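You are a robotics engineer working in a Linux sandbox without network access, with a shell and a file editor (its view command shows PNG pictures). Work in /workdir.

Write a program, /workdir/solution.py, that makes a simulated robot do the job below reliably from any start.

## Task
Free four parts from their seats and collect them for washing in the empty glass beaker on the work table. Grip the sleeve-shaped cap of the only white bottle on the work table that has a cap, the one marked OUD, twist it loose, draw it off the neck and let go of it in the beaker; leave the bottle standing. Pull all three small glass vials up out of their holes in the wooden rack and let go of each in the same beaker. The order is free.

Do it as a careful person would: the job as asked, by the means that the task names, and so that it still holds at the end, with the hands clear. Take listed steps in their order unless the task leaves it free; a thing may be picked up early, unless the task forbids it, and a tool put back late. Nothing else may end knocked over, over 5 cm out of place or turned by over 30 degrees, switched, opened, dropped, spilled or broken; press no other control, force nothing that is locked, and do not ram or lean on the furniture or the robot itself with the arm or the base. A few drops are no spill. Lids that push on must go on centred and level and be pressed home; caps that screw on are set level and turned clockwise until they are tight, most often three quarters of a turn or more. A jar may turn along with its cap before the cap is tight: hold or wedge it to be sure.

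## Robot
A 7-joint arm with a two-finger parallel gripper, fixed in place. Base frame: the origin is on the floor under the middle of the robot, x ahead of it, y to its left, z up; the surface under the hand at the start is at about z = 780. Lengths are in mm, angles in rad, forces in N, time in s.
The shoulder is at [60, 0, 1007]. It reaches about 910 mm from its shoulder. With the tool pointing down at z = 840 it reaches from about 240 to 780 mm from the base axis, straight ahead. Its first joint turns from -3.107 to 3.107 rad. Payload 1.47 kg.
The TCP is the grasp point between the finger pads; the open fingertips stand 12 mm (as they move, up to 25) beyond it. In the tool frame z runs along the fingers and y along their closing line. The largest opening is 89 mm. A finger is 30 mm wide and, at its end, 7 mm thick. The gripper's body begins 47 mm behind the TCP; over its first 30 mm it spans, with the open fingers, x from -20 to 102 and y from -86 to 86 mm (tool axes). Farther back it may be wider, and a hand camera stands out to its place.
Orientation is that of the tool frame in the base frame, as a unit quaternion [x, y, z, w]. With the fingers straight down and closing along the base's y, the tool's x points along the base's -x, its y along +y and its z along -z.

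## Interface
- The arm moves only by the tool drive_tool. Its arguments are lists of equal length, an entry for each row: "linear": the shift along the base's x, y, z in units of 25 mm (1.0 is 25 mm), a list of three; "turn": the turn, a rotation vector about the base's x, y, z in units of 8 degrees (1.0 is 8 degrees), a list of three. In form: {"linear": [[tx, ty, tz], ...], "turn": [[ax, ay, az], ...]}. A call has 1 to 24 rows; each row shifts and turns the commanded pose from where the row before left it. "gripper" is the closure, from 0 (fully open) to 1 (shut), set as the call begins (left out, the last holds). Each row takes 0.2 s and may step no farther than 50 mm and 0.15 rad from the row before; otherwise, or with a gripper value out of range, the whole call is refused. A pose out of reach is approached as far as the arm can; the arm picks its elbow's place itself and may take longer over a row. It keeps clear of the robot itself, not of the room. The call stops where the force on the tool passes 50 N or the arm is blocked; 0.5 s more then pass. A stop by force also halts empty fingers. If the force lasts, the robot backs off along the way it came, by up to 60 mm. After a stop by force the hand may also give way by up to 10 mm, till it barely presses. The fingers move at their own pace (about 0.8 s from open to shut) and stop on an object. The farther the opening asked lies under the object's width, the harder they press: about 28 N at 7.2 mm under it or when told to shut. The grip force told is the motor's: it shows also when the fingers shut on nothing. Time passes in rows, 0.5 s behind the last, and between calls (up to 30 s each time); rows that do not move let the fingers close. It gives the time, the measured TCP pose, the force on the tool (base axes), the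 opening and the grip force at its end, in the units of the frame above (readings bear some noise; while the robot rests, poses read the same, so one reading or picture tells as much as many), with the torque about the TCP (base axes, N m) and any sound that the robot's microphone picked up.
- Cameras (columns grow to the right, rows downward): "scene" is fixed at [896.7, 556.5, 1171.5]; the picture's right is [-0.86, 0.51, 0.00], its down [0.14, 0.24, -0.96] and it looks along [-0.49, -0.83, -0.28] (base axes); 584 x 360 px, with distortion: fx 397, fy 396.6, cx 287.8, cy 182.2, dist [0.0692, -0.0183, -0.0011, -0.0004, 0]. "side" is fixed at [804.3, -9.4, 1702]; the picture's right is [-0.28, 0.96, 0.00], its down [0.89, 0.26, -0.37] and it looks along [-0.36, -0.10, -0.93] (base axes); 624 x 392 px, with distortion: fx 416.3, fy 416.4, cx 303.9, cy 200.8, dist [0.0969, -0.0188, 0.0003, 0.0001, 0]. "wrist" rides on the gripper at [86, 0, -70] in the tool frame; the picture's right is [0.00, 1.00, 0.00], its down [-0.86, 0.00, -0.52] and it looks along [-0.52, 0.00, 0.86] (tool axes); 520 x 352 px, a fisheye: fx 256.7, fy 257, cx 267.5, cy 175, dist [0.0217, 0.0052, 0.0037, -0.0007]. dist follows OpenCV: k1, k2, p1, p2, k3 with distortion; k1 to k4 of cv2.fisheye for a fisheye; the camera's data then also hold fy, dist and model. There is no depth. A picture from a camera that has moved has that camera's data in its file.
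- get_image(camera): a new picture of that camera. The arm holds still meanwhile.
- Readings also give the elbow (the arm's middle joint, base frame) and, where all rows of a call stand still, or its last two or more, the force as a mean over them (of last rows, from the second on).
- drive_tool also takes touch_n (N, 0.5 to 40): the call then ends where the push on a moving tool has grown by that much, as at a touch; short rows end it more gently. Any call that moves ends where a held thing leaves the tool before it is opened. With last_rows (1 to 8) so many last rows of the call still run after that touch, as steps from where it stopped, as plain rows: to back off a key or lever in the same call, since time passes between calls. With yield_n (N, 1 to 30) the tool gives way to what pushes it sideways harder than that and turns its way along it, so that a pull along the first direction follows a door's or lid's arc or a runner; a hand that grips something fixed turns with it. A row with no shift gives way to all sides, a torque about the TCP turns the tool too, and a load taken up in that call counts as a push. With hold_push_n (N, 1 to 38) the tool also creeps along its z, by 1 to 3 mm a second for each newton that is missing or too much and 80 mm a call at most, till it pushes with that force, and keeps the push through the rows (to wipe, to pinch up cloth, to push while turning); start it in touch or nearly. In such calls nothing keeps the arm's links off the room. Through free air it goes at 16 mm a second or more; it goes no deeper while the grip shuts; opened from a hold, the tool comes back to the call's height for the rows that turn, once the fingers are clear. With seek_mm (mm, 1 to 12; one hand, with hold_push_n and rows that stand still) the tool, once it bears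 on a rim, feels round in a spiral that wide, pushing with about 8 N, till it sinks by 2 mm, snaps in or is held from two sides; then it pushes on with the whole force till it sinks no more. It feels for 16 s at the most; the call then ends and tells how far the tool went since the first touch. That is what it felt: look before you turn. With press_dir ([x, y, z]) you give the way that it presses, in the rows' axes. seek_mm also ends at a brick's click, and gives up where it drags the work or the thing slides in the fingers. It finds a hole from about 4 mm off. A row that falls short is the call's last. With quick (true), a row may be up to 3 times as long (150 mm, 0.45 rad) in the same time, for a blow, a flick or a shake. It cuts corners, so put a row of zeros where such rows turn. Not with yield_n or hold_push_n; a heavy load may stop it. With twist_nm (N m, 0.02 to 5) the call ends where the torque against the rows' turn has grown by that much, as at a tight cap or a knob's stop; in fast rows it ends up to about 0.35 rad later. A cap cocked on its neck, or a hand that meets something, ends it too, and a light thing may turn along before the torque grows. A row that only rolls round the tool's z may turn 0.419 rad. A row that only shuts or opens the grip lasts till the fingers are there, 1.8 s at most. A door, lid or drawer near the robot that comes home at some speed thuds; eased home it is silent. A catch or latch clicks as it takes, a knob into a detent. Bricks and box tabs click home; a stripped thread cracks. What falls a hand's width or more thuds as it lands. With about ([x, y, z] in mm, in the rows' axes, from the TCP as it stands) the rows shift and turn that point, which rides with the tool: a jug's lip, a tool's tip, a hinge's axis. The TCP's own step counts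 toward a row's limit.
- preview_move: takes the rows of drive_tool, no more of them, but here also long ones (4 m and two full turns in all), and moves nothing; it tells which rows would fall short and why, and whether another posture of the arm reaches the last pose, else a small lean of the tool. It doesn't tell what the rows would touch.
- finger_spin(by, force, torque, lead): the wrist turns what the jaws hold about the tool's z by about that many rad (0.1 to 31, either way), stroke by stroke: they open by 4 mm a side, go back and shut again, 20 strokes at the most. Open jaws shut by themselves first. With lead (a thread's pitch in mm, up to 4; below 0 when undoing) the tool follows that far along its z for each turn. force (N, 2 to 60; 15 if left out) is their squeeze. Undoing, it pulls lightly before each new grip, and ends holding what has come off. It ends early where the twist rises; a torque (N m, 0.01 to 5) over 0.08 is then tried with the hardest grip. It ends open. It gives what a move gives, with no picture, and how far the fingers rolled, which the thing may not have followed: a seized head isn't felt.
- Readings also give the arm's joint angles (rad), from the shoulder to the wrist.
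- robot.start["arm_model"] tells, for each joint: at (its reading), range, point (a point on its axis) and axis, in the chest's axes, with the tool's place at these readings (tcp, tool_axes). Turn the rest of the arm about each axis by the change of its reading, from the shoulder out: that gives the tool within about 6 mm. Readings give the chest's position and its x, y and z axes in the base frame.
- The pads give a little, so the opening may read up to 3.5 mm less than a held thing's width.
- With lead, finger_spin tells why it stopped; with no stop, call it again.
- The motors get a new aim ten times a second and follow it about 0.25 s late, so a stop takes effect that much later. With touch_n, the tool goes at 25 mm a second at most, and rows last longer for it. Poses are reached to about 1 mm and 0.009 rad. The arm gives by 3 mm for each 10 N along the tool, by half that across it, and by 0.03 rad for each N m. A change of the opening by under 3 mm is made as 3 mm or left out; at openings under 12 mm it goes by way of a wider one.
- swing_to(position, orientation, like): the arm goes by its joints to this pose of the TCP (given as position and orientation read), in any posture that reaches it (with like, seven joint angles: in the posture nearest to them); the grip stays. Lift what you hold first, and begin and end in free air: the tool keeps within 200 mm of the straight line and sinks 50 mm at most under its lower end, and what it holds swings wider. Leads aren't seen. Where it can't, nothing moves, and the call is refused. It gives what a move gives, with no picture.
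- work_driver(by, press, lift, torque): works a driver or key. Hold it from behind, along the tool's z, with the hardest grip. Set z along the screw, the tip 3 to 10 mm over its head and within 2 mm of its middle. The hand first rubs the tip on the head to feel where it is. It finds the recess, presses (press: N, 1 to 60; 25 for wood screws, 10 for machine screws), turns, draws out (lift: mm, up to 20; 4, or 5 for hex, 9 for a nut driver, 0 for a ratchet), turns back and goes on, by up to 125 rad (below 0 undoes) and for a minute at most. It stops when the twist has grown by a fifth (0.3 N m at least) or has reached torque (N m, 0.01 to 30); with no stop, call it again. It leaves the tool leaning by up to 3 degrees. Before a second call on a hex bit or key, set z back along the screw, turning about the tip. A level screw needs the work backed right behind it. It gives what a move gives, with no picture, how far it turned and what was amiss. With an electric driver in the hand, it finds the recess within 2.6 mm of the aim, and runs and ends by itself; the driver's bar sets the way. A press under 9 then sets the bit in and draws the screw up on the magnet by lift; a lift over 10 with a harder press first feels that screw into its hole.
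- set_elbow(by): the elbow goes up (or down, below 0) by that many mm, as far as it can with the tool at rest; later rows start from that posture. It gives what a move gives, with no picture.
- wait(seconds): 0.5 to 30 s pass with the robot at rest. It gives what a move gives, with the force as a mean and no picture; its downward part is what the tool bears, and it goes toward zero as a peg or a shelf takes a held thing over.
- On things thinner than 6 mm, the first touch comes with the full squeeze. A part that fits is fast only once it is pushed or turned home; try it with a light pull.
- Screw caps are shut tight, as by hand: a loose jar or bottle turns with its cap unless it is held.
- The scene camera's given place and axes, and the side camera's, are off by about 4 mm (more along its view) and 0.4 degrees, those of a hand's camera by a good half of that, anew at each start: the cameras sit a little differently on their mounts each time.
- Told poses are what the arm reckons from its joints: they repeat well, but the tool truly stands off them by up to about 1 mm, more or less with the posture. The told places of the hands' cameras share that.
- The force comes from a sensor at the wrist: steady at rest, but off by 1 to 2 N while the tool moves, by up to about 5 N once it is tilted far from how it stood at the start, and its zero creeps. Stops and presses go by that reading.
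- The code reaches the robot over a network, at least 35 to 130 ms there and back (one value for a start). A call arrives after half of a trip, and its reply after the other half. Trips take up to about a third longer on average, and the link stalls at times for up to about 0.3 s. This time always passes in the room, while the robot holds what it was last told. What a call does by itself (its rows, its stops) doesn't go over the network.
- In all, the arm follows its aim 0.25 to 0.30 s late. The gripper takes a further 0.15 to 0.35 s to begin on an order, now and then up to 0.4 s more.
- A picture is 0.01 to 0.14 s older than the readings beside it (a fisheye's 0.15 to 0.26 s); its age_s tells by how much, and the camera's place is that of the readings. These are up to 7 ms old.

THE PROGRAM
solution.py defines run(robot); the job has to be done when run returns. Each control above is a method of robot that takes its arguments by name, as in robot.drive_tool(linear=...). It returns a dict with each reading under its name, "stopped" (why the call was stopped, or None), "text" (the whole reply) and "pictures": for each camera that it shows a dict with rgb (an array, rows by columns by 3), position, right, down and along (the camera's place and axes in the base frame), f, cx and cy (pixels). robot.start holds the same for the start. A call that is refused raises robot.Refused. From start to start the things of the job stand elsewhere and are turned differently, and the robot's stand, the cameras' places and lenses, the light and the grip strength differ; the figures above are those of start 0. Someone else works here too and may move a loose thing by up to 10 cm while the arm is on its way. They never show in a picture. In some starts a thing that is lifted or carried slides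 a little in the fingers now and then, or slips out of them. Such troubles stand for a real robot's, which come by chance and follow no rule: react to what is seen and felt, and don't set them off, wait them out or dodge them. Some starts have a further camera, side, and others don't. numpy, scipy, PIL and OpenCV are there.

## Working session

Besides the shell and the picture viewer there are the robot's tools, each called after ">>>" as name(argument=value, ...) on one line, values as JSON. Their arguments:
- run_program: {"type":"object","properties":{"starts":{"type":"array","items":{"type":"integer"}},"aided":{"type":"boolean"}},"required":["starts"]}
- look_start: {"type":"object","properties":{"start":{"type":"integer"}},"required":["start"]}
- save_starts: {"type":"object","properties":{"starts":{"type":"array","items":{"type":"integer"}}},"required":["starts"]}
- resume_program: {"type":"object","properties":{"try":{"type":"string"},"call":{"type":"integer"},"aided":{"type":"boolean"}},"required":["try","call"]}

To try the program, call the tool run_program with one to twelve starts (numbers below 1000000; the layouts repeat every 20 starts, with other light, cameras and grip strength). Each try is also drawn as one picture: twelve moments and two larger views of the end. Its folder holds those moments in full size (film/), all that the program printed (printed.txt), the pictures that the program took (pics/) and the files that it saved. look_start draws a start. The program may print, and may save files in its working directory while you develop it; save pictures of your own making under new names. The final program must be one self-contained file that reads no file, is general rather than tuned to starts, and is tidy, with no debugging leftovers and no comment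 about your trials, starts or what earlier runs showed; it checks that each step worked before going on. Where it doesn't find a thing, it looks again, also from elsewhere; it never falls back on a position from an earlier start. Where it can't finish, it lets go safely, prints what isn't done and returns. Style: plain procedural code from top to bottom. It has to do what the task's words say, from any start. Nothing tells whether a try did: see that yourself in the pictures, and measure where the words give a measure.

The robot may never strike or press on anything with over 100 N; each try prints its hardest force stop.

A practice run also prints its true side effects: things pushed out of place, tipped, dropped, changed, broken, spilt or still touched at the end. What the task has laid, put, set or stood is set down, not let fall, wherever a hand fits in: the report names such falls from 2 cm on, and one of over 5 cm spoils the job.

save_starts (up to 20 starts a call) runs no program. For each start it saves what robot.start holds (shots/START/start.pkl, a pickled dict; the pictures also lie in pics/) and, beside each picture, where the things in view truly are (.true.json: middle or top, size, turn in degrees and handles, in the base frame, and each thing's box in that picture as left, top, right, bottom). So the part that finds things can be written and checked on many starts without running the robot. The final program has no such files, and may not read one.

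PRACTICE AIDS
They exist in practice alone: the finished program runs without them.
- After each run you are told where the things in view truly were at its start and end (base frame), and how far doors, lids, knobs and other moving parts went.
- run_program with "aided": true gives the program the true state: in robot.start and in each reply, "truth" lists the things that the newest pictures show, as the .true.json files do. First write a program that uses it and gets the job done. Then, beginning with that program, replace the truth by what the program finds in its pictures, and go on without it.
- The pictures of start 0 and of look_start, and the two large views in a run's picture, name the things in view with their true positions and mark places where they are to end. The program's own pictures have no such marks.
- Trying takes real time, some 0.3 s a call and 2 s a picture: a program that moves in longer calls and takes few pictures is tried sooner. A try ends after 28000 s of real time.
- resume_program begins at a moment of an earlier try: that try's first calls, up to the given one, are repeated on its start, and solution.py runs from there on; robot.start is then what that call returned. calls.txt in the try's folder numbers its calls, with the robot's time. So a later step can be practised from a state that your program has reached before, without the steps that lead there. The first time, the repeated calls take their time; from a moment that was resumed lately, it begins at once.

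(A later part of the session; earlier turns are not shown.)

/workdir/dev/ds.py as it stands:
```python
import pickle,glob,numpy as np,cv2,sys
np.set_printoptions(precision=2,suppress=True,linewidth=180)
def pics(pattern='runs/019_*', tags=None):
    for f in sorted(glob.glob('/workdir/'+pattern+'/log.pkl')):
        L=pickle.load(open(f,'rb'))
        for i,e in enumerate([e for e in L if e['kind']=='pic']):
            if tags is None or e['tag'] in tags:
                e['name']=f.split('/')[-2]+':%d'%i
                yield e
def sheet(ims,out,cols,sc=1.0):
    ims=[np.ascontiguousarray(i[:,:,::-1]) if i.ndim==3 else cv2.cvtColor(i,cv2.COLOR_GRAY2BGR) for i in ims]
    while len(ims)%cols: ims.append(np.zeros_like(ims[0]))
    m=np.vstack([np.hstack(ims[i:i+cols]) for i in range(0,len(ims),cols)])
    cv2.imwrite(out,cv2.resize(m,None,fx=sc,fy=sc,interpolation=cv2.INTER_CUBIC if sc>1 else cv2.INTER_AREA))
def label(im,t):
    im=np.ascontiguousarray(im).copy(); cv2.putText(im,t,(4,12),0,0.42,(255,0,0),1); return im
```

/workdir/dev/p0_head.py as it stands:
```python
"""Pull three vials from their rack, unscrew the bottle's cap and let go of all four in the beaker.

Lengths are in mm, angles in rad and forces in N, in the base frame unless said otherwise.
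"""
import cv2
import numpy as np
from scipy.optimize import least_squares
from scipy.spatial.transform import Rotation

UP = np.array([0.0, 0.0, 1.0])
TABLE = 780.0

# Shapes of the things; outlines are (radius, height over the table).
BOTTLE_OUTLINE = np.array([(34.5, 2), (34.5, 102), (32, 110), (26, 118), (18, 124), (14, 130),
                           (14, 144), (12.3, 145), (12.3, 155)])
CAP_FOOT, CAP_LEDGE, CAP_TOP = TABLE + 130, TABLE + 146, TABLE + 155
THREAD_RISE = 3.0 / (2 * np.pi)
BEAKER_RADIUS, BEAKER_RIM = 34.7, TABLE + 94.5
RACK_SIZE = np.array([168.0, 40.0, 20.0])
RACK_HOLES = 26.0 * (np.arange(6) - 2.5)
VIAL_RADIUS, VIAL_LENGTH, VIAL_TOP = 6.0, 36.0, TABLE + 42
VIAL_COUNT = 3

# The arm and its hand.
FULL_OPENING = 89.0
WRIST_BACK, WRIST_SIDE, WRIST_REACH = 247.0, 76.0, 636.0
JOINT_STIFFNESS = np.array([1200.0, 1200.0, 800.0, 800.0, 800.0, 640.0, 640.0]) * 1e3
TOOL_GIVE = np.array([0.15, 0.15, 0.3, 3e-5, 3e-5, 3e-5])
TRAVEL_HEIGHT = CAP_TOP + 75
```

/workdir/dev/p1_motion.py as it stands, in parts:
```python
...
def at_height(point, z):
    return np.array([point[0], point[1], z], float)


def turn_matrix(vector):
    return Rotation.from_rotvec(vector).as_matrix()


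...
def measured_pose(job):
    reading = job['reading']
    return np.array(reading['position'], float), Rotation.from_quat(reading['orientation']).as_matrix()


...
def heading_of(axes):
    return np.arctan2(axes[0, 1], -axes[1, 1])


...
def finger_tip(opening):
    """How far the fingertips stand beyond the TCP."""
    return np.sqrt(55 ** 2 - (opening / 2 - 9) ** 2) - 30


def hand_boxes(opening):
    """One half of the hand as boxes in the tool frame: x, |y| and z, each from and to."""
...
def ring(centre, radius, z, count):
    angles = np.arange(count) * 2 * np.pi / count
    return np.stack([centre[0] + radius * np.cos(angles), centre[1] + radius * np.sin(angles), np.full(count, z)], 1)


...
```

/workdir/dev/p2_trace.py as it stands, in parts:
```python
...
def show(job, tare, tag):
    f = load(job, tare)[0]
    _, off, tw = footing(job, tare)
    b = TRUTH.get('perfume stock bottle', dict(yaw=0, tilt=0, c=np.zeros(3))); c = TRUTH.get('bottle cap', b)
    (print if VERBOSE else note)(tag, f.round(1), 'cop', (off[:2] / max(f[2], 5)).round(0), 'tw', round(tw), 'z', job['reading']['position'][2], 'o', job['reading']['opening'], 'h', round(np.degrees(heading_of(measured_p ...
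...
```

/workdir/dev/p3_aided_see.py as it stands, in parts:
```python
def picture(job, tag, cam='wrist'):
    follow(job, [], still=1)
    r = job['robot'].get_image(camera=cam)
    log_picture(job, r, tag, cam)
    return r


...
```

View /workdir/dev/v.png

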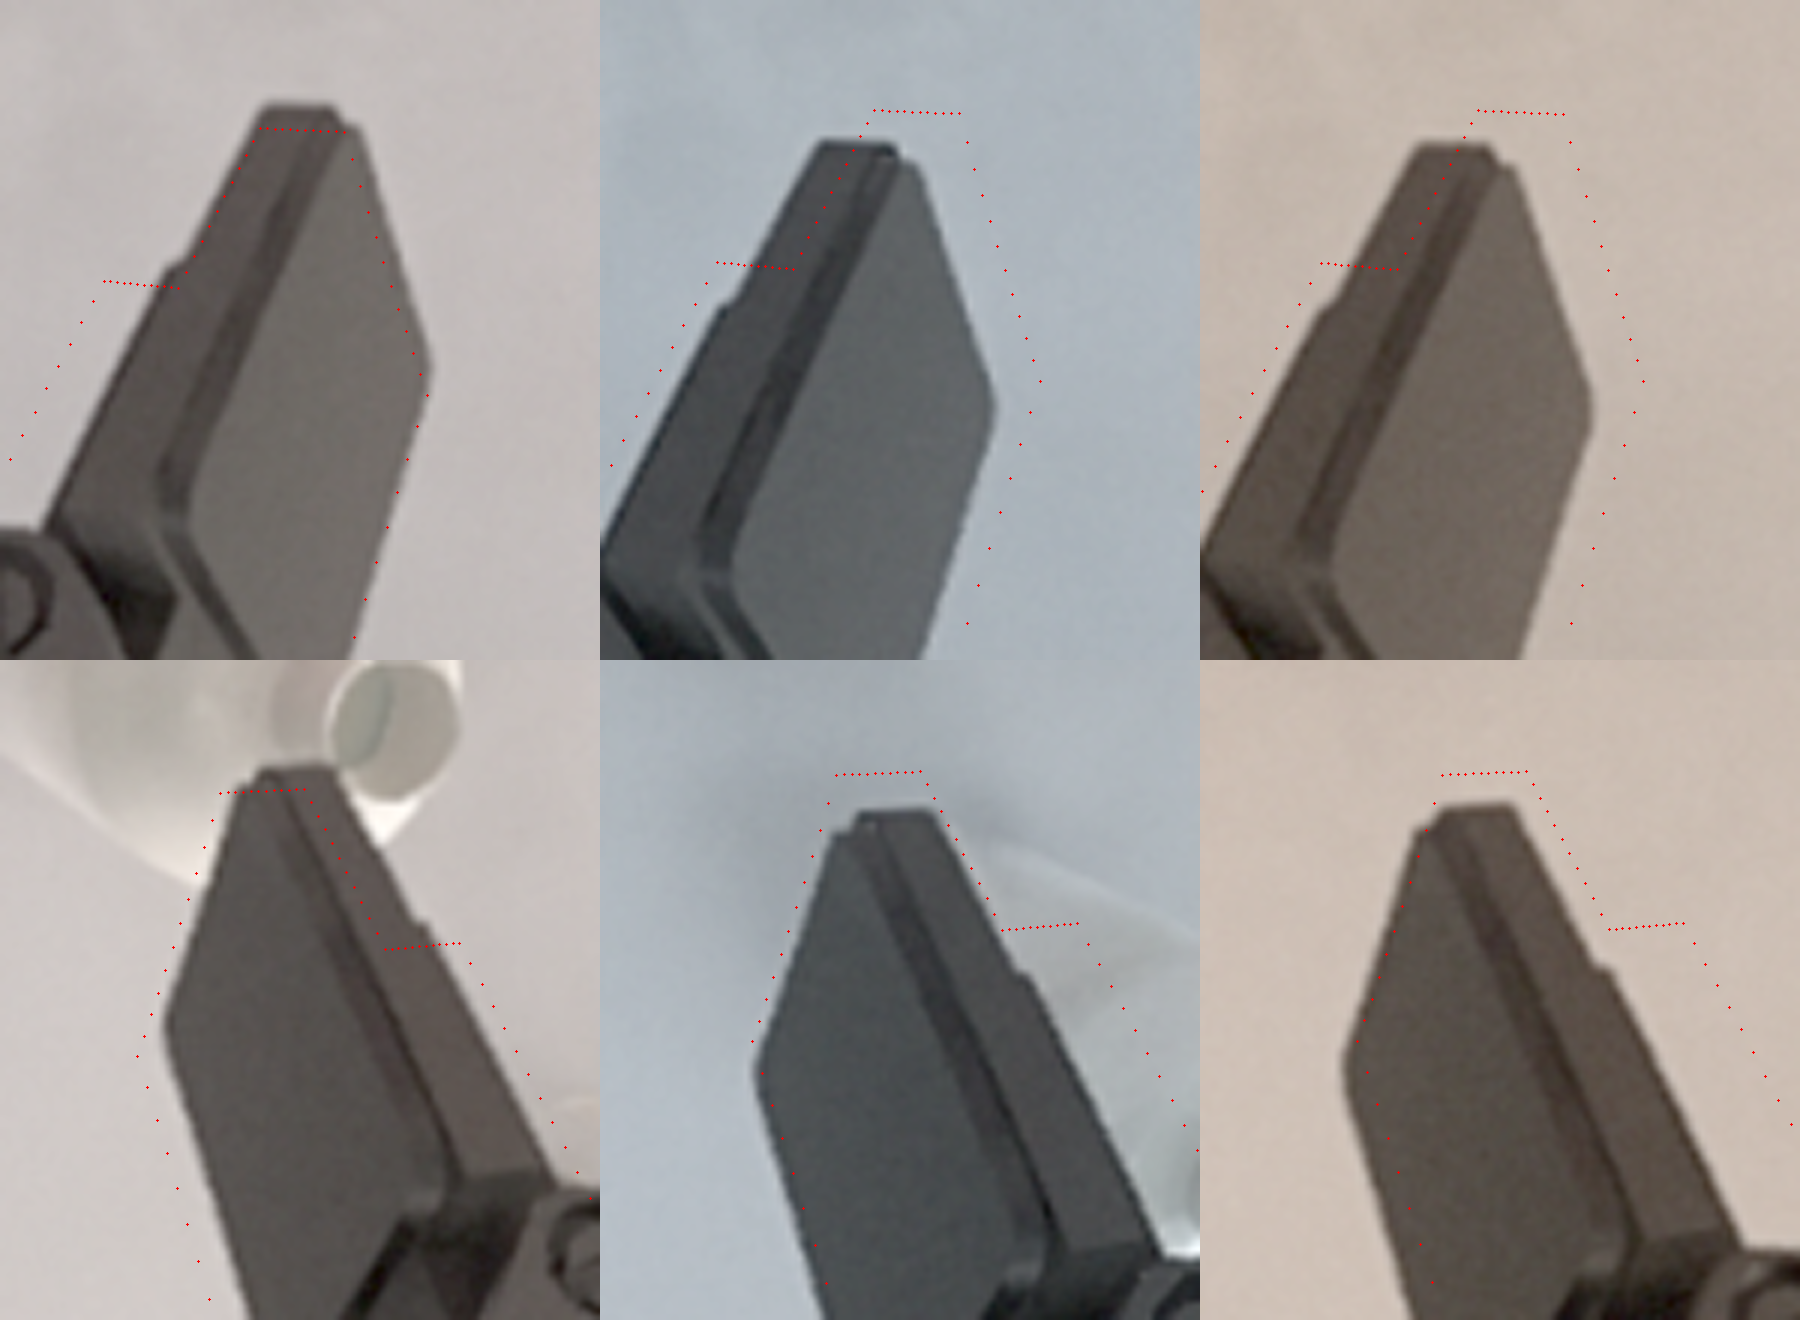

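```bash
cd /workdir && cat > dev/p3_see.py <<'E'


# ---------------------------------------------------------------- seeing

def project(view, points):
    """The pixels (column, row) at which the wrist camera's fisheye shows the points."""
    local = (points - view['eye']) @ view['axes']
    off_axis = np.hypot(local[..., 0], local[..., 1]) + 1e-9
    angle = np.arctan2(off_axis, local[..., 2])
    stretch = angle * np.polyval(view['lens'], angle ** 2) / off_axis
    return view['middle'] + view['focal'] * local[..., :2] * stretch[..., None]


def sample(view, layer, points):
    """What a layer of the view shows at the points; NaN where they can't be seen."""
    return ndimage.map_coordinates(view[layer], np.moveaxis(project(view, points), -1, 0)[::-1], order=1, cval=np.nan)


def make_view(picture, pose, opening, camera_shift):
    """A wrist picture as layers of log brightness and colour, with the hand blanked out."""
    position, axes = pose
    view = dict(eye=np.array(picture['position']) + axes @ camera_shift,
                axes=np.array([picture['right'], picture['down'], picture['along']]).T,
                lens=np.r_[picture['dist'][::-1], 1.0], middle=np.array([picture['cx'], picture['cy']]),
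                focal=np.array([picture['f'], picture['fy']]))
    colour = np.log(picture['rgb'].astype(float) + 12)
    view['whole'] = picture['rgb'].mean(-1) / 255
    rows, columns = np.indices(colour.shape[:2])
    hidden = (np.hypot(columns - picture['cx'], rows - picture['cy']) > 1.1 * picture['f']).astype(np.uint8)
    for box in hand_boxes(opening)[:6] + np.tile([-2.0, 2.0], 3):
        body = np.stack(np.meshgrid(*np.linspace(box[::2], box[1::2], 4).T), -1).reshape(-1, 3)
        for side in (-1, 1):
            pixels = project(view, position + body * [1, side, 1] @ axes.T)
            cv2.fillConvexPoly(hidden, cv2.convexHull(pixels.astype(np.int32)), 1)
    colour[hidden > 0] = np.nan
    red, green, blue = np.moveaxis(colour, -1, 0)
    view.update(light=(red + green + blue) / 3, white=(green + blue) / 2, yellow=green - blue)
    return view


def fit_outline(view, layer, points, normals, effects, reach, kind, width=0.0):
    """Slide an outline onto the picture. Gives the share of it that matches and the best slide.

    The effects tell how far each point goes along its normal for a unit of each slide. The kind is
    what lies on the outline: an 'edge', a 'rise' of the layer along the normal, or a 'dark' or a
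    'bright' line.
    """
    pixel = np.linalg.norm(points.mean(0) - view['eye']) / view['focal'][0]
    step, blur = pixel / 3, 3 * np.hypot(1.0, width / pixel)
    count = int(1.8 * reach / step + 3 * blur)
    profiles = sample(view, layer, points[:, None] + step * np.arange(-count, count + 1)[:, None] * normals[:, None])
    order = 1 if kind in ('edge', 'rise') else 2
    profiles = profiles - profiles[:, count, None]
    response = ndimage.gaussian_filter1d(profiles, blur, order=order, truncate=3.0) * blur ** order
    seen = np.isfinite(response[:, count])
    response = np.nan_to_num(np.abs(response) if kind == 'edge' else -response if kind == 'bright' else response)
    response = np.maximum(response, 0) / (np.abs(response).max(1, keepdims=True) + 0.012)
    slide, score = np.zeros(effects.shape[1]), 0.0
    grid = np.stack(np.meshgrid(*[np.linspace(-1, 1, 17)] * len(slide)), -1).reshape(-1, len(slide))
    for span in (reach, reach / 6):
        slides = slide + span * grid
        places = count + slides @ effects[seen].T / step
        values = ndimage.map_coordinates(response[seen], [np.indices(places.shape)[1], places], order=1)
        scores = values.sum(1) / max(seen.sum(), 0.6 * len(seen))
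        slide, score = slides[scores.argmax()], scores.max()
    return score, slide


def fit_camera(view, pose, opening):
    """How far the camera sits from its told place, in the tool frame, from where the fingers show."""
    position, axes = pose
    points, normals = [], []
    for side in (-1, 1):
        for first, last in (FINGER_EDGES + [0, opening / 2, finger_tip(opening)]) * [1, side, 1]:
            along = position + np.linspace(first, last, 10) @ axes.T
            across = side * np.cross(along - view['eye'], along[-1] - along[0])
            points.append(along)
            normals.append(across / np.linalg.norm(across, axis=1, keepdims=True))
    points, normals = np.concatenate(points), np.concatenate(normals)
    return fit_outline(view, 'whole', points, normals, -normals @ axes, 5.0, 'rise')


def table_grid(step):
    """Places on the table within the arm's reach."""
    x, y = np.meshgrid(np.arange(220.0, 1000.0, step), np.arange(-640.0, 640.0, step), indexing='ij')
    return np.stack([x, y, np.full_like(x, TABLE)], -1)


def peaks(grid, scores, count, apart):
    """The places of the highest scores, no two of them close together."""
    scores, found = np.nan_to_num(scores, nan=-9.0), []
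    for _ in range(count):
        found.append(grid[np.unravel_index(scores.argmax(), scores.shape)])
        scores[np.linalg.norm(grid[..., :2] - found[-1][:2], axis=-1) < apart] = -9.0
    return found


def mean_seen(values, least):
    """The mean over the first axis of what was seen, taken as at least that share of all."""
    values = np.array(values)
    return np.nansum(values, 0) / np.maximum(np.isfinite(values).sum(0), least * len(values))


def guess_beaker(view):
    """Places with a thin dark ring at the height of the beaker's rim."""
    grid = table_grid(1.5)
    plan = sample(view, 'light', grid + (BEAKER_RIM - TABLE) * UP)
    dips = []
    for outward in ring((0, 0), 1.0, 0.0, 32)[:, :2]:
        inner, rim, outer = [np.roll(plan, np.round(-outward * (BEAKER_RADIUS + off) / 1.5).astype(int), (0, 1))
                             for off in (-5, 0, 5)]
        dips.append(np.clip(np.minimum(inner, outer) - rim, 0, 0.12))
    return [place[:2] for place in peaks(grid, mean_seen(dips, 0.6), 3, 20)]


def fit_beaker(view, guess):
    outward = ring((0, 0), 1.0, 0.0, 60)
    rim = at_height(guess, BEAKER_RIM) + BEAKER_RADIUS * outward
    score, slide = fit_outline(view, 'light', rim, outward, outward[:, :2], 5.0, 'dark', 0.8)
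    return score, guess + slide


def guess_bottle(view):
    """Places where something of the bottle's width is whiter than what lies to both its sides."""
    grid = table_grid(5.0)
    sideways = np.cross(grid - view['eye'], UP)
    sideways /= np.linalg.norm(sideways, axis=-1, keepdims=True) + 1e-9
    toward = np.cross(sideways, UP)
    steps = []
    for height, radius, ways in ((8, 34.5, (sideways, -sideways, toward, toward)), (50, 34.5, (sideways, -sideways)),
                                 (98, 34.5, (sideways, -sideways)), (145, 13.0, (sideways, -sideways))):
        for way in ways:
            inside, outside = [sample(view, 'white', grid + height * UP + way * (radius + off)) for off in (-8, 8)]
            steps.append(np.clip(inside - outside, -0.1, 0.2))
    return [place[:2] for place in peaks(grid, mean_seen(steps, 0.8), 8, 14)]


def bottle_outline(view, centre):
    """Points on the bottle's silhouette and round the top of its cap, with their normals."""
    heights = np.union1d(np.arange(4.0, 155.0, 5.0), BOTTLE_OUTLINE[:, 1])
    radii = np.interp(heights, BOTTLE_OUTLINE[:, 1], BOTTLE_OUTLINE[:, 0])
    outward = ring((0, 0), 1.0, 0.0, 48)
    points = (at_height(centre, TABLE) + heights[:, None] * UP)[:, None] + radii[:, None, None] * outward
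    scale = 1 / np.maximum(view['eye'][2] - TABLE - heights, 1.0)
    rays = (points - view['eye'])[..., :2] * scale[:, None, None]
    middles = (centre - view['eye'][:2]) * scale[:, None]
    on_outline = (np.linalg.norm(rays[:, :, None] - middles, axis=-1) > (radii - 0.03) * scale).all(-1)
    on_outline[-1, ::3] = True
    return points[on_outline], np.broadcast_to(outward, points.shape)[on_outline]


def fit_bottle(view, guess):
    for reach in (10.0, 4.0):
        points, outward = bottle_outline(view, guess)
        score, slide = fit_outline(view, 'white', points, outward, outward[:, :2], reach, 'edge')
        guess = guess + slide
    return score, guess


def rack_axes(rack):
    return turn_matrix(rack[2] * UP)


def rack_holes(rack):
    return at_height(rack, TABLE + RACK_SIZE[2]) + RACK_HOLES[:, None] * rack_axes(rack)[:, 0]


def guess_rack(view):
    """Places and headings at which a bar of the rack's size is yellower than its surroundings."""
    grid = table_grid(4.0)
    plan = sample(view, 'yellow', grid + RACK_SIZE[2] * UP)
    wood = np.nan_to_num(np.clip((plan - np.nanmedian(view['yellow']) - 0.1) / 0.15, 0, 1))
    offsets = 4.0 * (np.moveaxis(np.indices((57, 57)), 0, -1) - 28)
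    headings, scores = np.radians(np.arange(-90, 90, 5)), []
    for heading in headings:
        beyond = (np.abs(offsets @ turn_matrix(heading * UP)[:2, :2]) - RACK_SIZE[:2] / 2).max(-1)
        inside, outside = beyond < 0, (beyond > 6) & (beyond < 22)
        scores.append(cv2.filter2D(wood, -1, inside / inside.sum() - outside / outside.sum()))
    grid[..., 2] = headings[np.argmax(scores, 0)]
    return peaks(grid, np.max(scores, 0), 2, 40)


def fit_rack(view, guess):
    """Fit the sides of the rack's six dark holes."""
    sides = np.repeat(ring((0, 0), 1.0, 0.0, 4), 3, 0)
    square = RACK_HOLE_WIDTH / 2 * sides + np.tile([-3.0, 0.0, 3.0], 4)[:, None] * np.cross(UP, sides)
    for reach in (9.0, 2.5):
        points = (rack_holes(guess)[:, None] + square @ rack_axes(guess).T).reshape(-1, 3)
        outward = np.tile(sides @ rack_axes(guess).T, (len(RACK_HOLES), 1))
        turning = np.cross(points - at_height(guess, 0), outward)[:, 2] / 100
        score, slide = fit_outline(view, 'light', points, outward, np.c_[outward[:, :2], turning], reach, 'rise')
        guess = guess + slide / [1, 1, 100]
    return score, guess


def fit_vial(view, guess):
    outward = ring((0, 0), 1.0, 0.0, 24)
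    mouth = at_height(guess, VIAL_TOP) + VIAL_MOUTH * outward
    score, slide = fit_outline(view, 'white', mouth, outward, outward[:, :2], 2.5, 'bright', 0.4)
    return score, guess + slide
E
python3 - <<'E'
h=open('/workdir/dev/p0_head.py').read()
h=h.replace("from scipy.optimize import least_squares","from scipy import ndimage")
h=h.replace("VIAL_COUNT = 3","RACK_HOLE_WIDTH = 13.0\nVIAL_MOUTH = 5.3\nVIAL_COUNT = 3")
h=h.replace("TRAVEL_HEIGHT =","""FINGER_EDGES = np.array([[(-14.5, 0, -30), (-14.5, 0, -4)], [(-11, 0, -0.5), (12, 0, -0.5)],
                         [(16, 2.5, 0), (16, 6, 0)], [(16, 7, -2), (16, 7, -15)]])
TRAVEL_HEIGHT =""")
open('/workdir/dev/p0_head.py','w').write(h)
E
cat > dev/lib.sh <<'E'
cd /workdir; cat dev/p0_head.py dev/p1_motion.py dev/p3_see.py > dev/lib.py
E
sh dev/lib.sh; cat > dev/t_cam.py <<'E'
import sys; sys.path.insert(0,'/workdir/dev')
from ds import *
from lib import *
import itertools,time
for run,g in itertools.groupby(pics('runs/019_*',['first','survey','rack','end','bottle']),lambda e:e['name'].split(':')[0]):
    R=[]
    for e in g:
        v=make_view(e['pic'],e['pose'],e['opening'],np.zeros(3))
        s,d=fit_camera(v,e['pose'],e['opening']); R.append(np.r_[s,d])
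    R=np.array(R); told=(e['pic']['position']-e['pose'][0])@e['pose'][1]
    print(run,'score min',R[:,0].min().round(2),'shift',np.median(R[:,1:],0),'sd',R[:,1:].std(0),'told',told,'true',told+np.median(R[:,1:],0))
E
time python3 dev/t_cam.py; nproc
```

```text
019_start1 score min 0.03 shift [-0.05 -1.88  1.93] sd [3.63 3.42 3.91] told [ 85.69  -1.29 -71.64] true [ 85.64  -3.16 -69.72]
019_start10 score min 0.03 shift [ 5.05 -3.28  4.01] sd [3.1  2.89 4.3 ] told [ 86.47   1.44 -70.89] true [ 91.52  -1.84 -66.88]
019_start11 score min 0.03 shift [ 4.22 -3.18 -3.7 ] sd [2.32 4.17 4.53] told [ 85.73  -0.96 -71.06] true [ 89.95  -4.13 -74.76]
019_start13 score min 0.05 shift [ 2.55 -4.38  4.43] sd [3.33 1.04 2.88] told [ 86.43  -1.44 -71.15] true [ 88.98  -5.81 -66.72]
019_start2 score min 0.04 shift [ 4.9  -4.69 -1.25] sd [3.36 3.35 2.98] told [ 87.19   0.9  -70.74] true [ 92.09  -3.79 -71.99]
019_start3 score min 0.04 shift [0.94 5.05 4.17] sd [2.66 3.42 2.63] told [ 86.5    0.99 -70.67] true [ 87.44   6.04 -66.51]
019_start4 score min 0.03 shift [ 4.01 -4.11 -0.31] sd [3.06 3.29 3.46] told [ 87.23   0.52 -70.5 ] true [ 91.24  -3.59 -70.81]
019_start6 score min 0.02 shift [ 1.09 -4.74  0.89] sd [4.4  4.41 3.69] told [ 85.56   1.2  -71.04] true [ 86.65  -3.54 -70.16]
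019_start7 score min 0.03 shift [ 2.97 -2.76 -0.57] sd [3.45 3.22 3.77] told [ 85.35   0.21 -71.78] true [ 88.32  -2.55 -72.36]
019_start9 score min 0.03 shift [ 4.17 -4.48  2.81] sd [3.39 4.13 4.3 ] told [ 86.1    1.33 -71.23] true [ 90.27  -3.15 -68.42]
2
real	0m6.575s
user	0m12.121s
sys	0m0.511s
```

```bash
cd /workdir && sed -i 's/across = side \* np.cross(along - view\[.eye.\], along\[-1\] - along\[0\])/across = side * np.cross(along[-1] - along[0], along - view['"'"'eye'"'"'])/' dev/p3_see.py && sh dev/lib.sh && python3 dev/t_cam.py; python3 - <<'E'
import sys; sys.path.insert(0,'/workdir/dev')
from ds import *
from lib import *
for e in pics('runs/019_start7'):
    v=make_view(e['pic'],e['pose'],e['opening'],np.zeros(3))
    s,d=fit_camera(v,e['pose'],e['opening'])
    told=(e['pic']['position']-e['pose'][0])@e['pose'][1]
    print(e['tag'].ljust(13),round(np.degrees(heading_of(e['pose'][1]))),e['opening'],told,round(s,2),d,told+d, (1e3*e['pic']['along']@e['pose'][1]).round(1))
E
```

```text
019_start1 score min 0.47 shift [-0.05  3.12  4.43] sd [1.43 0.92 1.11] told [ 85.69  -1.29 -71.64] true [ 85.64   1.84 -67.22]
019_start10 score min 0.7 shift [-3.96 -2.14  2.34] sd [0.38 0.75 0.22] told [ 86.47   1.44 -70.89] true [ 82.51  -0.69 -68.55]
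019_start11 score min 0.55 shift [0.47 1.67 4.95] sd [0.42 0.46 0.24] told [ 85.73  -0.96 -71.06] true [ 86.2    0.71 -66.12]
019_start13 score min 0.55 shift [-0.31  1.35 -2.08] sd [0.95 0.66 0.46] told [ 86.43  -1.44 -71.15] true [ 86.11  -0.08 -73.23]
019_start2 score min 0.69 shift [-3.33 -2.6   1.41] sd [0.72 0.64 0.43] told [ 87.19   0.9  -70.74] true [ 83.86  -1.7  -69.34]
019_start3 score min 0.41 shift [ 1.04 -4.9   0.1 ] sd [0.4  0.84 0.89] told [ 86.5    0.99 -70.67] true [ 87.54  -3.91 -70.57]
019_start4 score min 0.69 shift [-2.03 -1.46 -0.36] sd [0.71 0.62 0.3 ] told [ 87.23   0.52 -70.5 ] true [ 85.2   -0.93 -70.86]
019_start6 score min 0.82 shift [ 2.08  0.47 -1.35] sd [0.42 0.5  0.18] told [ 85.56   1.2  -71.04] true [ 87.64   1.67 -72.39]
019_start7 score min 0.48 shift [-0.68  1.88  5.47] sd [0.36 0.56 0.26] told [ 85.35   0.21 -71.78] true [ 84.67   2.08 -66.31]
019_start9 score min 0.58 shift [-2.14 -1.61  3.7 ] sd [0.52 0.71 0.35] told [ 86.1    1.33 -71.23] true [ 83.97  -0.29 -67.53]
first         180 88.7 [ 86.4   0.5 -70.8] 0.69 [-1.67  0.42  4.9 ] [ 84.73   0.92 -65.9 ] [-517.4    1.5  855.8]
survey        0 88.7 [ 85.63  -0.9  -71.56] 0.65 [-0.73  2.19  5.62] [ 84.91   1.29 -65.94] [-516.8   -1.5  856.1]
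survey        -6 88.7 [ 85.62  -0.63 -71.29] 0.67 [-0.73  1.77  5.42] [ 84.89   1.15 -65.87] [-517.7   -0.9  855.6]
survey        6 88.7 [ 85.68  -0.64 -71.31] 0.66 [-0.94  1.98  5.42] [ 84.74   1.34 -65.89] [-516.1   -1.9  856.6]
survey2       6 88.7 [ 85.68  -0.64 -71.31] 0.66 [-0.94  1.98  5.42] [ 84.74   1.34 -65.89] [-515.9   -1.8  856.6]
bottle        30 88.7 [ 85.78  -0.96 -71.23] 0.52 [-1.04  2.08  5.31] [ 84.73   1.12 -65.92] [-515.6   -1.   856.9]
bottle        -50 88.7 [ 85.18  -0.12 -71.52] 0.48 [-0.42  1.35  5.73] [ 84.77   1.24 -65.79] [-516.6   -0.1  856.3]
cap_near      -114 88.7 [ 85.68   0.84 -70.96] 0.67 [-0.83  0.1   5.31] [ 84.85   0.95 -65.65] [-518.3    2.1  855.2]
cap_grip      -114 60.0 [ 85.59   0.88 -71.26] 0.74 [-0.42  0.1   5.21] [ 85.18   0.99 -66.06] [-518.3    1.1  855.2]
cap_grip      -114 60.0 [ 85.39   1.03 -70.96] 0.73 [-0.31 -0.31  5.21] [ 85.08   0.72 -65.76] [-519.2    2.5  854.7]
cap_grip      -10 60.0 [ 84.61  -0.4  -70.93] 0.62 [0.21 1.35 4.9 ] [ 84.82   0.96 -66.04] [-517.5   -0.4  855.7]
cap_off       -10 24.5 [ 84.88  -0.37 -71.13] 0.42 [2.92 1.35 1.56] [ 87.8    0.98 -69.57] [-517.4   -0.2  855.8]
beaker_hover  64 24.5 [ 85.77  -0.9  -71.01] 0.6 [2.29 1.88 0.83] [ 88.06   0.97 -70.18] [-516.7   -0.3  856.1]
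beaker_near   64 24.5 [ 85.9   -0.63 -70.91] 0.62 [2.19 1.67 0.73] [ 88.08   1.03 -70.18] [-516.7   -0.4  856.3]
beaker_in     64 24.5 [ 85.81  -1.03 -71.51] 0.6 [1.56 2.08 1.04] [ 87.38   1.05 -70.47] [-516.9   -0.1  856.2]
beaker_after  64 29.9 [ 86.03  -0.81 -70.81] 0.74 [-1.56  1.88  5.52] [ 84.47   1.07 -65.29] [-516.8   -0.5  856.2]
rack          0 88.7 [ 85.47  -0.84 -71.31] 0.66 [-0.62  1.88  5.52] [ 84.84   1.04 -65.79] [-517.3   -0.   855.8]
vial_near     0 24.5 [ 84.89  -0.75 -71.72] 0.73 [0.31 1.88 5.52] [ 85.2    1.13 -66.2 ] [-516.3   -0.3  856.5]
vial_out      0 12.1 [ 85.19  -0.35 -71.16] 0.69 [2.4  1.35 1.77] [ 87.59   1.01 -69.39] [-517.4   -0.3  855.7]
beaker_hover  64 12.1 [ 85.95  -0.82 -71.29] 0.75 [2.08 1.67 1.15] [ 88.03   0.85 -70.14] [-516.2    0.8  856.5]
beaker_near   64 12.1 [ 85.37  -0.9  -71.2 ] 0.73 [2.4  1.77 1.25] [ 87.77   0.88 -69.95] [-515.7    0.3  856.8]
beaker_in     64 12.1 [ 85.51  -0.85 -71.2 ] 0.74 [1.46 1.77 0.94] [ 86.96   0.92 -70.27] [-515.4    0.1  856.9]
beaker_after  64 18.0 [ 86.1   -0.9  -70.89] 0.76 [-1.35  1.98  5.31] [ 84.74   1.08 -65.58] [-516.3    0.4  856.4]
rack          0 88.7 [ 85.5   -0.55 -71.16] 0.66 [-0.62  1.88  5.31] [ 84.88   1.33 -65.85] [-517.4   -2.1  855.8]
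vial_near     0 23.6 [ 85.19  -0.62 -71.16] 0.7 [-0.42  1.67  5.73] [ 84.78   1.05 -65.43] [-517.4   -0.2  855.8]
vial_out      0 12.1 [ 85.38  -0.42 -71.08] 0.6 [2.5  1.46 1.35] [ 87.88   1.04 -69.73] [-517.5   -0.6  855.7]
beaker_hover  64 12.1 [ 85.88  -1.05 -71.19] 0.75 [1.98 1.77 1.04] [ 87.86   0.72 -70.14] [-515.4    1.9  857. ]
beaker_near   64 12.1 [ 85.98  -1.03 -70.8 ] 0.74 [1.88 1.88 1.15] [ 87.85   0.84 -69.65] [-517.7    1.1  855.6]
beaker_in     64 12.1 [ 85.89  -0.99 -70.9 ] 0.75 [2.6  1.88 0.42] [ 88.49   0.88 -70.48] [-517.5    0.8  855.7]
beaker_after  64 18.0 [ 85.95  -0.87 -71.24] 0.74 [-1.04  1.98  5.21] [ 84.91   1.11 -66.03] [-515.3   -0.4  856.9]
rack          0 88.7 [ 85.34  -0.79 -71.49] 0.66 [-0.42  1.98  5.73] [ 84.92   1.19 -65.76] [-518.1   -0.7  855.4]
vial_near     0 23.6 [ 85.63  -0.77 -71.2 ] 0.7 [-0.94  1.88  5.83] [ 84.7    1.1  -65.37] [-517.4   -0.4  855.8]
vial_out      0 12.1 [ 85.26  -0.57 -71.35] 0.59 [2.5  1.56 1.88] [ 87.76   0.99 -69.47] [-517.3   -0.1  855.8]
beaker_hover  64 12.1 [ 85.72  -0.77 -71.01] 0.75 [2.08 1.67 1.15] [ 87.8    0.9  -69.87] [-516.1    0.1  856.6]
beaker_near   64 12.1 [ 85.86  -1.09 -71.21] 0.74 [2.08 1.98 1.15] [ 87.94   0.89 -70.07] [-516.2    0.9  856.5]
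beaker_in     64 12.1 [ 85.69  -1.02 -71.43] 0.75 [2.19 1.98 1.25] [ 87.88   0.96 -70.18] [-514.5    0.4  857.4]
beaker_after  64 18.0 [ 85.99  -1.04 -71.11] 0.73 [-1.04  1.98  5.21] [ 84.95   0.93 -65.9 ] [-516.2    1.2  856.5]
end           -41 88.7 [ 85.35   0.21 -71.78] 0.67 [-0.42  0.83  5.83] [ 84.94   1.04 -65.95] [-517.6    0.3  855.6]
```

```bash
cd /workdir && python3 - <<'E'
s=open('dev/p3_see.py').read()
s=s.replace("def make_view(picture, pose, opening, camera_shift):","def make_view(picture, pose, opening, mount):")
s=s.replace("eye=np.array(picture['position']) + axes @ camera_shift","eye=position + axes @ mount")
s=s.replace("-normals @ axes, 5.0, 'rise')","-normals @ axes, 7.0, 'rise')")
open('dev/p3_see.py','w').write(s)
h=open('dev/p0_head.py').read()
h=h.replace("TRAVEL_HEIGHT =","CAMERA_MOUNT = np.array([86.0, 0.0, -70.0])\nTRAVEL_HEIGHT =")
open('dev/p0_head.py','w').write(h)
E
sh dev/lib.sh; cat >> dev/ds.py <<'E'
def views(pattern='runs/019_*', tags=None):
    import itertools, lib
    for run,g in itertools.groupby(pics(pattern),lambda e:e['name'].split(':')[0]):
        g=list(g); R=[]
        for e in g:
            if e['tag']=='survey' and len(R)<3:
                m=lib.CAMERA_MOUNT
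                for _ in range(2):
                    s,d=lib.fit_camera(lib.make_view(e['pic'],e['pose'],e['opening'],m),e['pose'],e['opening']); m=m+d
                R.append(m)
        m=np.median(R,0)
        for e in g:
            if tags is None or e['tag'] in tags:
                e['mount']=m; e['run']=run
                yield e,lib.make_view(e['pic'],e['pose'],e['opening'],m)
E
cat > dev/t_fit.py <<'E'
import sys; sys.path.insert(0,'/workdir/dev')
from ds import *
from lib import *
import collections,time
what=sys.argv[1]
tags,fit,name=dict(beaker=(['beaker_hover','beaker_near','beaker_in','beaker_after','end'],fit_beaker,'beaker'),
 bottle=(['bottle','cap_near','cap_grip'],fit_bottle,'perfume stock bottle'),rack=(['rack','vial_near','vial_out'],fit_rack,'vial rack'))[what]
R=collections.defaultdict(list)
for e,v in views(sys.argv[2] if len(sys.argv)>2 else 'runs/019_*',tags):
    t=e['known'][name]['c'][:2]
    if what=='rack': t=np.r_[t,np.radians(e['known'][name]['yaw'])]
    s,p=fit(v,t+[2,-2,0.02][:len(t)])
    h=heading_of(e['pose'][1]); err=(p-t)[:2]
    R[e['tag'],e['run']].append(np.r_[s,err,err@turn_matrix(h*UP)[:2,:2]])
for tag in tags:
    print(tag)
    for (t,r),x in R.items():
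        if t==tag: x=np.array(x); print('  ',r.ljust(12),'score',x[:,0].min().round(2),'err',x[:,1:3].mean(0),'tool',x[:,3:].mean(0),'sd',x[:,1:3].std(0))
E
time python3 dev/t_fit.py beaker
```

```text
beaker_hover
   019_start1   score 0.52 err [1.19 2.64] tool [ 2.34 -1.7 ] sd [0.14 0.09]
   019_start10  score 0.52 err [2.   1.39] tool [ 2.09 -1.25] sd [0.16 0.16]
   019_start11  score 0.57 err [0.1  0.55] tool [ 0.56 -0.07] sd [0.24 0.09]
   019_start13  score 0.54 err [1.51 0.92] tool [ 1.14 -1.34] sd [0.19 0.13]
   019_start2   score 0.49 err [1.61 0.37] tool [ 1.09 -1.24] sd [0.72 0.28]
   019_start3   score 0.56 err [-1.12  1.52] tool [1.58 1.03] sd [0.13 0.19]
   019_start4   score 0.52 err [0.41 2.06] tool [1.63 1.32] sd [0.05 0.19]
   019_start6   score 0.51 err [1.44 2.65] tool [2.98 0.48] sd [0.05 0.13]
   019_start7   score 0.58 err [2.31 0.79] tool [ 1.72 -1.74] sd [0.13 0.09]
   019_start9   score 0.61 err [1.61 0.81] tool [ 0.97 -1.52] sd [0.14 0.15]
beaker_near
   019_start1   score 0.39 err [-1.12  1.46] tool [1.66 0.81] sd [0.21 0.15]
   019_start10  score 0.49 err [-0.63  1.52] tool [1.14 1.22] sd [0.36 0.2 ]
   019_start11  score 0.53 err [-0.45 -0.02] tool [-0.04  0.45] sd [0.7 0.1]
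   019_start13  score 0.53 err [-0.79  1.02] tool [0.89 0.94] sd [0.15 0.22]
   019_start2   score 0.56 err [1.01 0.11] tool [ 0.58 -0.84] sd [0.43 0.39]
   019_start3   score 0.55 err [-1.15  1.2 ] tool [1.27 1.07] sd [0.09 0.09]
   019_start4   score 0.51 err [0.15 1.54] tool [1.1  1.09] sd [0.14 0.22]
   019_start6   score 0.48 err [1.03 1.58] tool [1.87 0.16] sd [0.1  0.39]
   019_start7   score 0.49 err [2.18 0.5 ] tool [ 1.4  -1.74] sd [0.15 0.19]
   019_start9   score 0.47 err [-0.14  0.16] tool [0.15 0.15] sd [0.39 0.17]
beaker_in
   019_start1   score 0.03 err [-2.19  3.36] tool [3.74 1.46] sd [0.43 0.35]
   019_start10  score 0.1 err [-0.08  2.43] tool [2.15 1.09] sd [0.27 0.43]
   019_start11  score 0.03 err [-0.27  0.6 ] tool [0.59 0.3 ] sd [0.65 0.48]
   019_start13  score 0.11 err [-0.73  1.88] tool [1.75 1.01] sd [0.41 0.53]
   019_start2   score 0.06 err [0.52 0.73] tool [ 0.89 -0.1 ] sd [0.09 1.11]
   019_start3   score 0.05 err [-1.44  2.35] tool [2.43 1.29] sd [0.53 0.52]
   019_start4   score 0.08 err [0.93 0.99] tool [1.35 0.17] sd [0.39 0.4 ]
   019_start6   score 0.18 err [1.27 2.13] tool [2.46 0.3 ] sd [0.09 0.57]
   019_start7   score 0.08 err [1.53 1.49] tool [ 2.01 -0.72] sd [0.97 0.91]
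   019_start9   score 0.08 err [-0.27  0.76] tool [0.73 0.34] sd [0.34 0.43]
beaker_after
   019_start1   score 0.46 err [1.4  2.79] tool [ 2.44 -1.94] sd [0.09 0.16]
   019_start10  score 0.52 err [0.12 1.7 ] tool [1.47 0.58] sd [0.97 0.28]
   019_start11  score 0.55 err [-0.01  0.24] tool [0.24 0.02] sd [0.11 0.12]
   019_start13  score 0.55 err [-0.81  1.02] tool [0.88 0.96] sd [0.21 0.21]
   019_start2   score 0.55 err [0.83 0.08] tool [ 0.47 -0.69] sd [0.23 0.44]
   019_start3   score 0.57 err [-1.36  1.52] tool [1.6  1.26] sd [0.15 0.14]
   019_start4   score 0.53 err [0.15 1.33] tool [0.97 0.93] sd [0.15 0.32]
   019_start6   score 0.48 err [0.82 2.06] tool [2.13 0.62] sd [0.21 0.31]
   019_start7   score 0.54 err [2.18 0.47] tool [ 1.38 -1.76] sd [0.15 0.11]
   019_start9   score 0.54 err [0.88 0.42] tool [ 0.51 -0.83] sd [0.74 0.05]
end
   019_start1   score 0.48 err [0.23 1.65] tool [0.14 1.66] sd [0. 0.]
   019_start10  score 0.45 err [ 3.56 -0.12] tool [3.49 0.7 ] sd [0. 0.]
   019_start11  score 0.45 err [ 2.94 -2.42] tool [ 3.54 -1.39] sd [0. 0.]
   019_start13  score 0.47 err [ 2.62 -1.48] tool [2.97 0.49] sd [0. 0.]
   019_start2   score 0.47 err [ 1.9  -1.38] tool [ 2.16 -0.9 ] sd [0. 0.]
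   019_start3   score 0.46 err [0.23 0.19] tool [0.12 0.27] sd [0. 0.]
   019_start4   score 0.5 err [0.96 0.29] tool [0.8 0.6] sd [0. 0.]
   019_start6   score 0.49 err [4.5 0.4] tool [4.  2.1] sd [0. 0.]
   019_start7   score 0.46 err [ 2.62 -1.79] tool [3.16 0.37] sd [0. 0.]
   019_start9   score 0.48 err [2.31 0.81] tool [1.87 1.58] sd [0. 0.]
real	0m6.181s
user	0m9.597s
sys	0m0.582s
```

```bash
cd /workdir && cat > dev/t_rect.py <<'E'
import sys; sys.path.insert(0,'/workdir/dev')
from ds import *
from lib import *
ims=[]
seen=set()
for e,v in views('runs/019_start[1367]',['beaker_hover','beaker_after','beaker_in','end']):
    if (e['run'],e['tag']) in seen: continue
    seen.add((e['run'],e['tag']))
    c=e['known']['beaker']['c'][:2]
    g=np.arange(-45,45,0.25); X,Y=np.meshgrid(g,g,indexing='ij')
    P=np.stack([c[0]-X,c[1]-Y,np.full_like(X,BEAKER_RIM)],-1)
    uv=project(v,P).astype(np.float32)
    im=cv2.remap(e['pic']['rgb'],uv[...,0],uv[...,1],cv2.INTER_CUBIC)
    for p in ring((180,180),BEAKER_RADIUS*4,0,36): cv2.circle(im,(int(round(p[0])),int(round(p[1]))),1,(255,0,0),-1)
    ims.append(label(im,e['name']+e['tag']))
sheet(ims,'/workdir/dev/v.png',4,1.0)
E
python3 dev/t_rect.py
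```

```text
(no output)
```

View /workdir/dev/v.png

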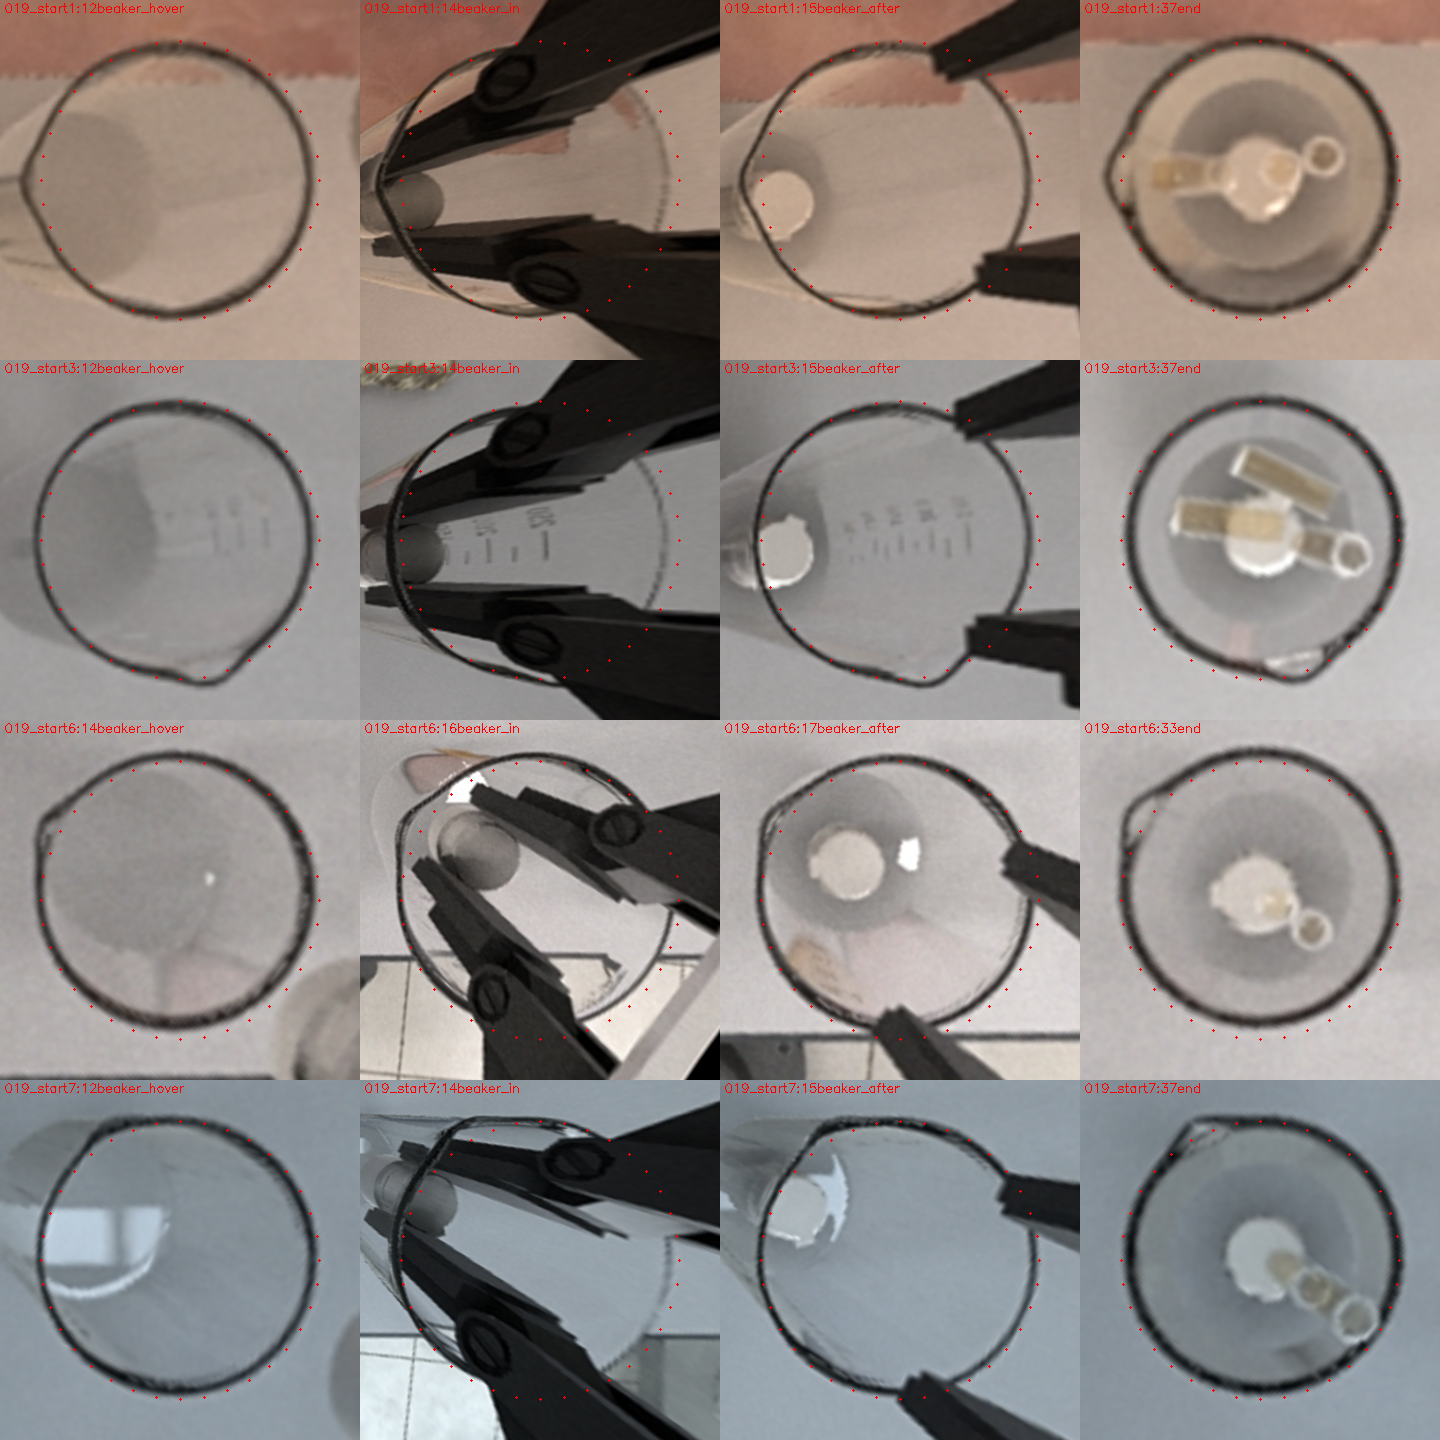

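```bash
cd /workdir && cat > dev/t_joint.py <<'E'
import sys; sys.path.insert(0,'/workdir/dev')
from ds import *
from lib import *
from scipy.optimize import least_squares
obs=[]
for e,v in views('runs/019_*',['beaker_hover','beaker_near','beaker_after','end','rack','vial_near']):
    if e['tag'] in ('rack','vial_near'):
        k=e['known']['vial rack']; t=np.r_[k['c'][:2],np.radians(k['yaw'])]
        s,p=fit_rack(v,t)
        for h,ht in zip(rack_holes(p),rack_holes(t)):
            sides = np.repeat(ring((0, 0), 1.0, 0.0, 4), 3, 0)
            sq = RACK_HOLE_WIDTH / 2 * sides + np.tile([-3.0, 0.0, 3.0], 4)[:, None] * np.cross(UP, sides)
            s,d=fit_outline(v,'light',h+sq,sides,np.c_[sides[:,:2],np.ones(12)],2.0,'rise')
            if s>0.8: obs.append(dict(kind=1,e=e,eye=v['eye'],p=h+[d[0],d[1],0],r=RACK_HOLE_WIDTH/2+d[2],t=ht[:2],ax=v['axes']))
        continue
    c=e['known']['beaker']['c'][:2]
    o=ring((0,0),1,0,60)
    s,d=fit_outline(v,'light',at_height(c,BEAKER_RIM)+34*o,o,np.c_[o[:,:2],np.ones(60)*0.4],5.0,'dark',0.8)
    obs.append(dict(kind=0,e=e,eye=v['eye'],p=at_height(c+d[:2],BEAKER_RIM),r=34+0.4*d[2],t=c,ax=v['axes']))
runs=sorted({o['e']['run'] for o in obs}); print(len(obs))
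K=np.array([o['kind'] for o in obs]); I=np.array([runs.index(o['e']['run']) for o in obs])
eye=np.array([o['eye'] for o in obs]); P=np.array([o['p'] for o in obs]); Rr=np.array([o['r'] for o in obs]); T=np.array([o['t'] for o in obs]); A=np.array([o['e']['pose'][1] for o in obs])
def res(x,full=False):
    b=x[:3]; r=x[3:5][K]; z=x[5:7][K]; rot0=x[7:10]; per=x[10:].reshape(-1,9)
    ray=P-eye; w=np.einsum('nij,nj->ni',A,per[I,3:6]+rot0)*1e-3+per[I,6:]*1e-3
    lever=np.einsum('nij,j->ni',A,np.array([-80,0,80.]))
    e2=eye+A@b-np.cross(w,lever)+per[I,:3]; ray2=ray+np.cross(w,ray)
    k=(z-e2[:,2])/ray2[:,2]; p=e2+ray2*k[:,None]
    out=np.c_[p[:,:2]-T,(Rr*k-r)]
    if full: return out
    wt=np.where(K==0,1,0.4)[:,None]*np.array([1/0.4,1/0.4,1/0.1])
    return np.r_[(out*wt).ravel(),(per/[0.7,0.7,0.7,3,3,3,2,2,2]).ravel()]
x0=np.r_[0,0,0,34,6.5,874.5,800,0,0,0,np.zeros(9*len(runs))]
f=least_squares(res,x0,loss='soft_l1'); x=f.x
print('bias',x[:3],'r',x[3:5],'z',x[5:7],'rot0',x[7:10]); print(x[10:].reshape(-1,9))
o=res(x,True); print(o[K==0].std(0),o[K==1].std(0))
x2=x.copy(); x2[10:]=0; o=res(x2,True); print(o[K==0].std(0),o[K==1].std(0))
E
time python3 dev/t_joint.py
```

```text
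352
bias [-0.66 -0.25 -1.24] r [34.07  6.72] z [874.47 799.59] rot0 [-1.35 -1.39 -2.1 ]
[[ 0.05 -0.83  0.24  1.12  2.25  1.01 -0.18 -0.35 -0.54]
 [-0.08 -0.36  1.05 -1.78 -0.14  0.92 -0.14  0.13 -0.91]
 [ 0.66  0.59 -0.61 -2.82 -5.46 -2.25  3.78  0.4   1.31]
 [ 0.17 -0.28  0.11  0.17  1.12  0.84  0.65  1.01 -0.66]
 [-0.05 -0.24  0.2   2.61  2.68  1.87  0.61 -0.15 -0.53]
 [ 0.54 -0.58 -0.31  4.34 -0.84 -0.23  0.44 -0.41  0.41]
 [ 0.16 -0.22  0.34 -1.06 -5.48 -0.51  0.33  1.03  0.11]
 [-1.12 -0.32 -0.27 -6.26 -0.83  0.95 -0.47  4.73 -1.31]
 [-0.32  0.03  0.18  0.93  0.68 -2.05 -1.25  0.31  0.24]
 [-0.16 -0.11 -1.15  0.78  1.71 -0.95  0.37  0.85  0.33]]
[0.21 0.31 0.23] [0.36 0.39 0.25]
[0.55 0.64 0.26] [0.87 0.79 0.25]
real	0m16.357s
user	0m31.011s
sys	0m1.132s
```

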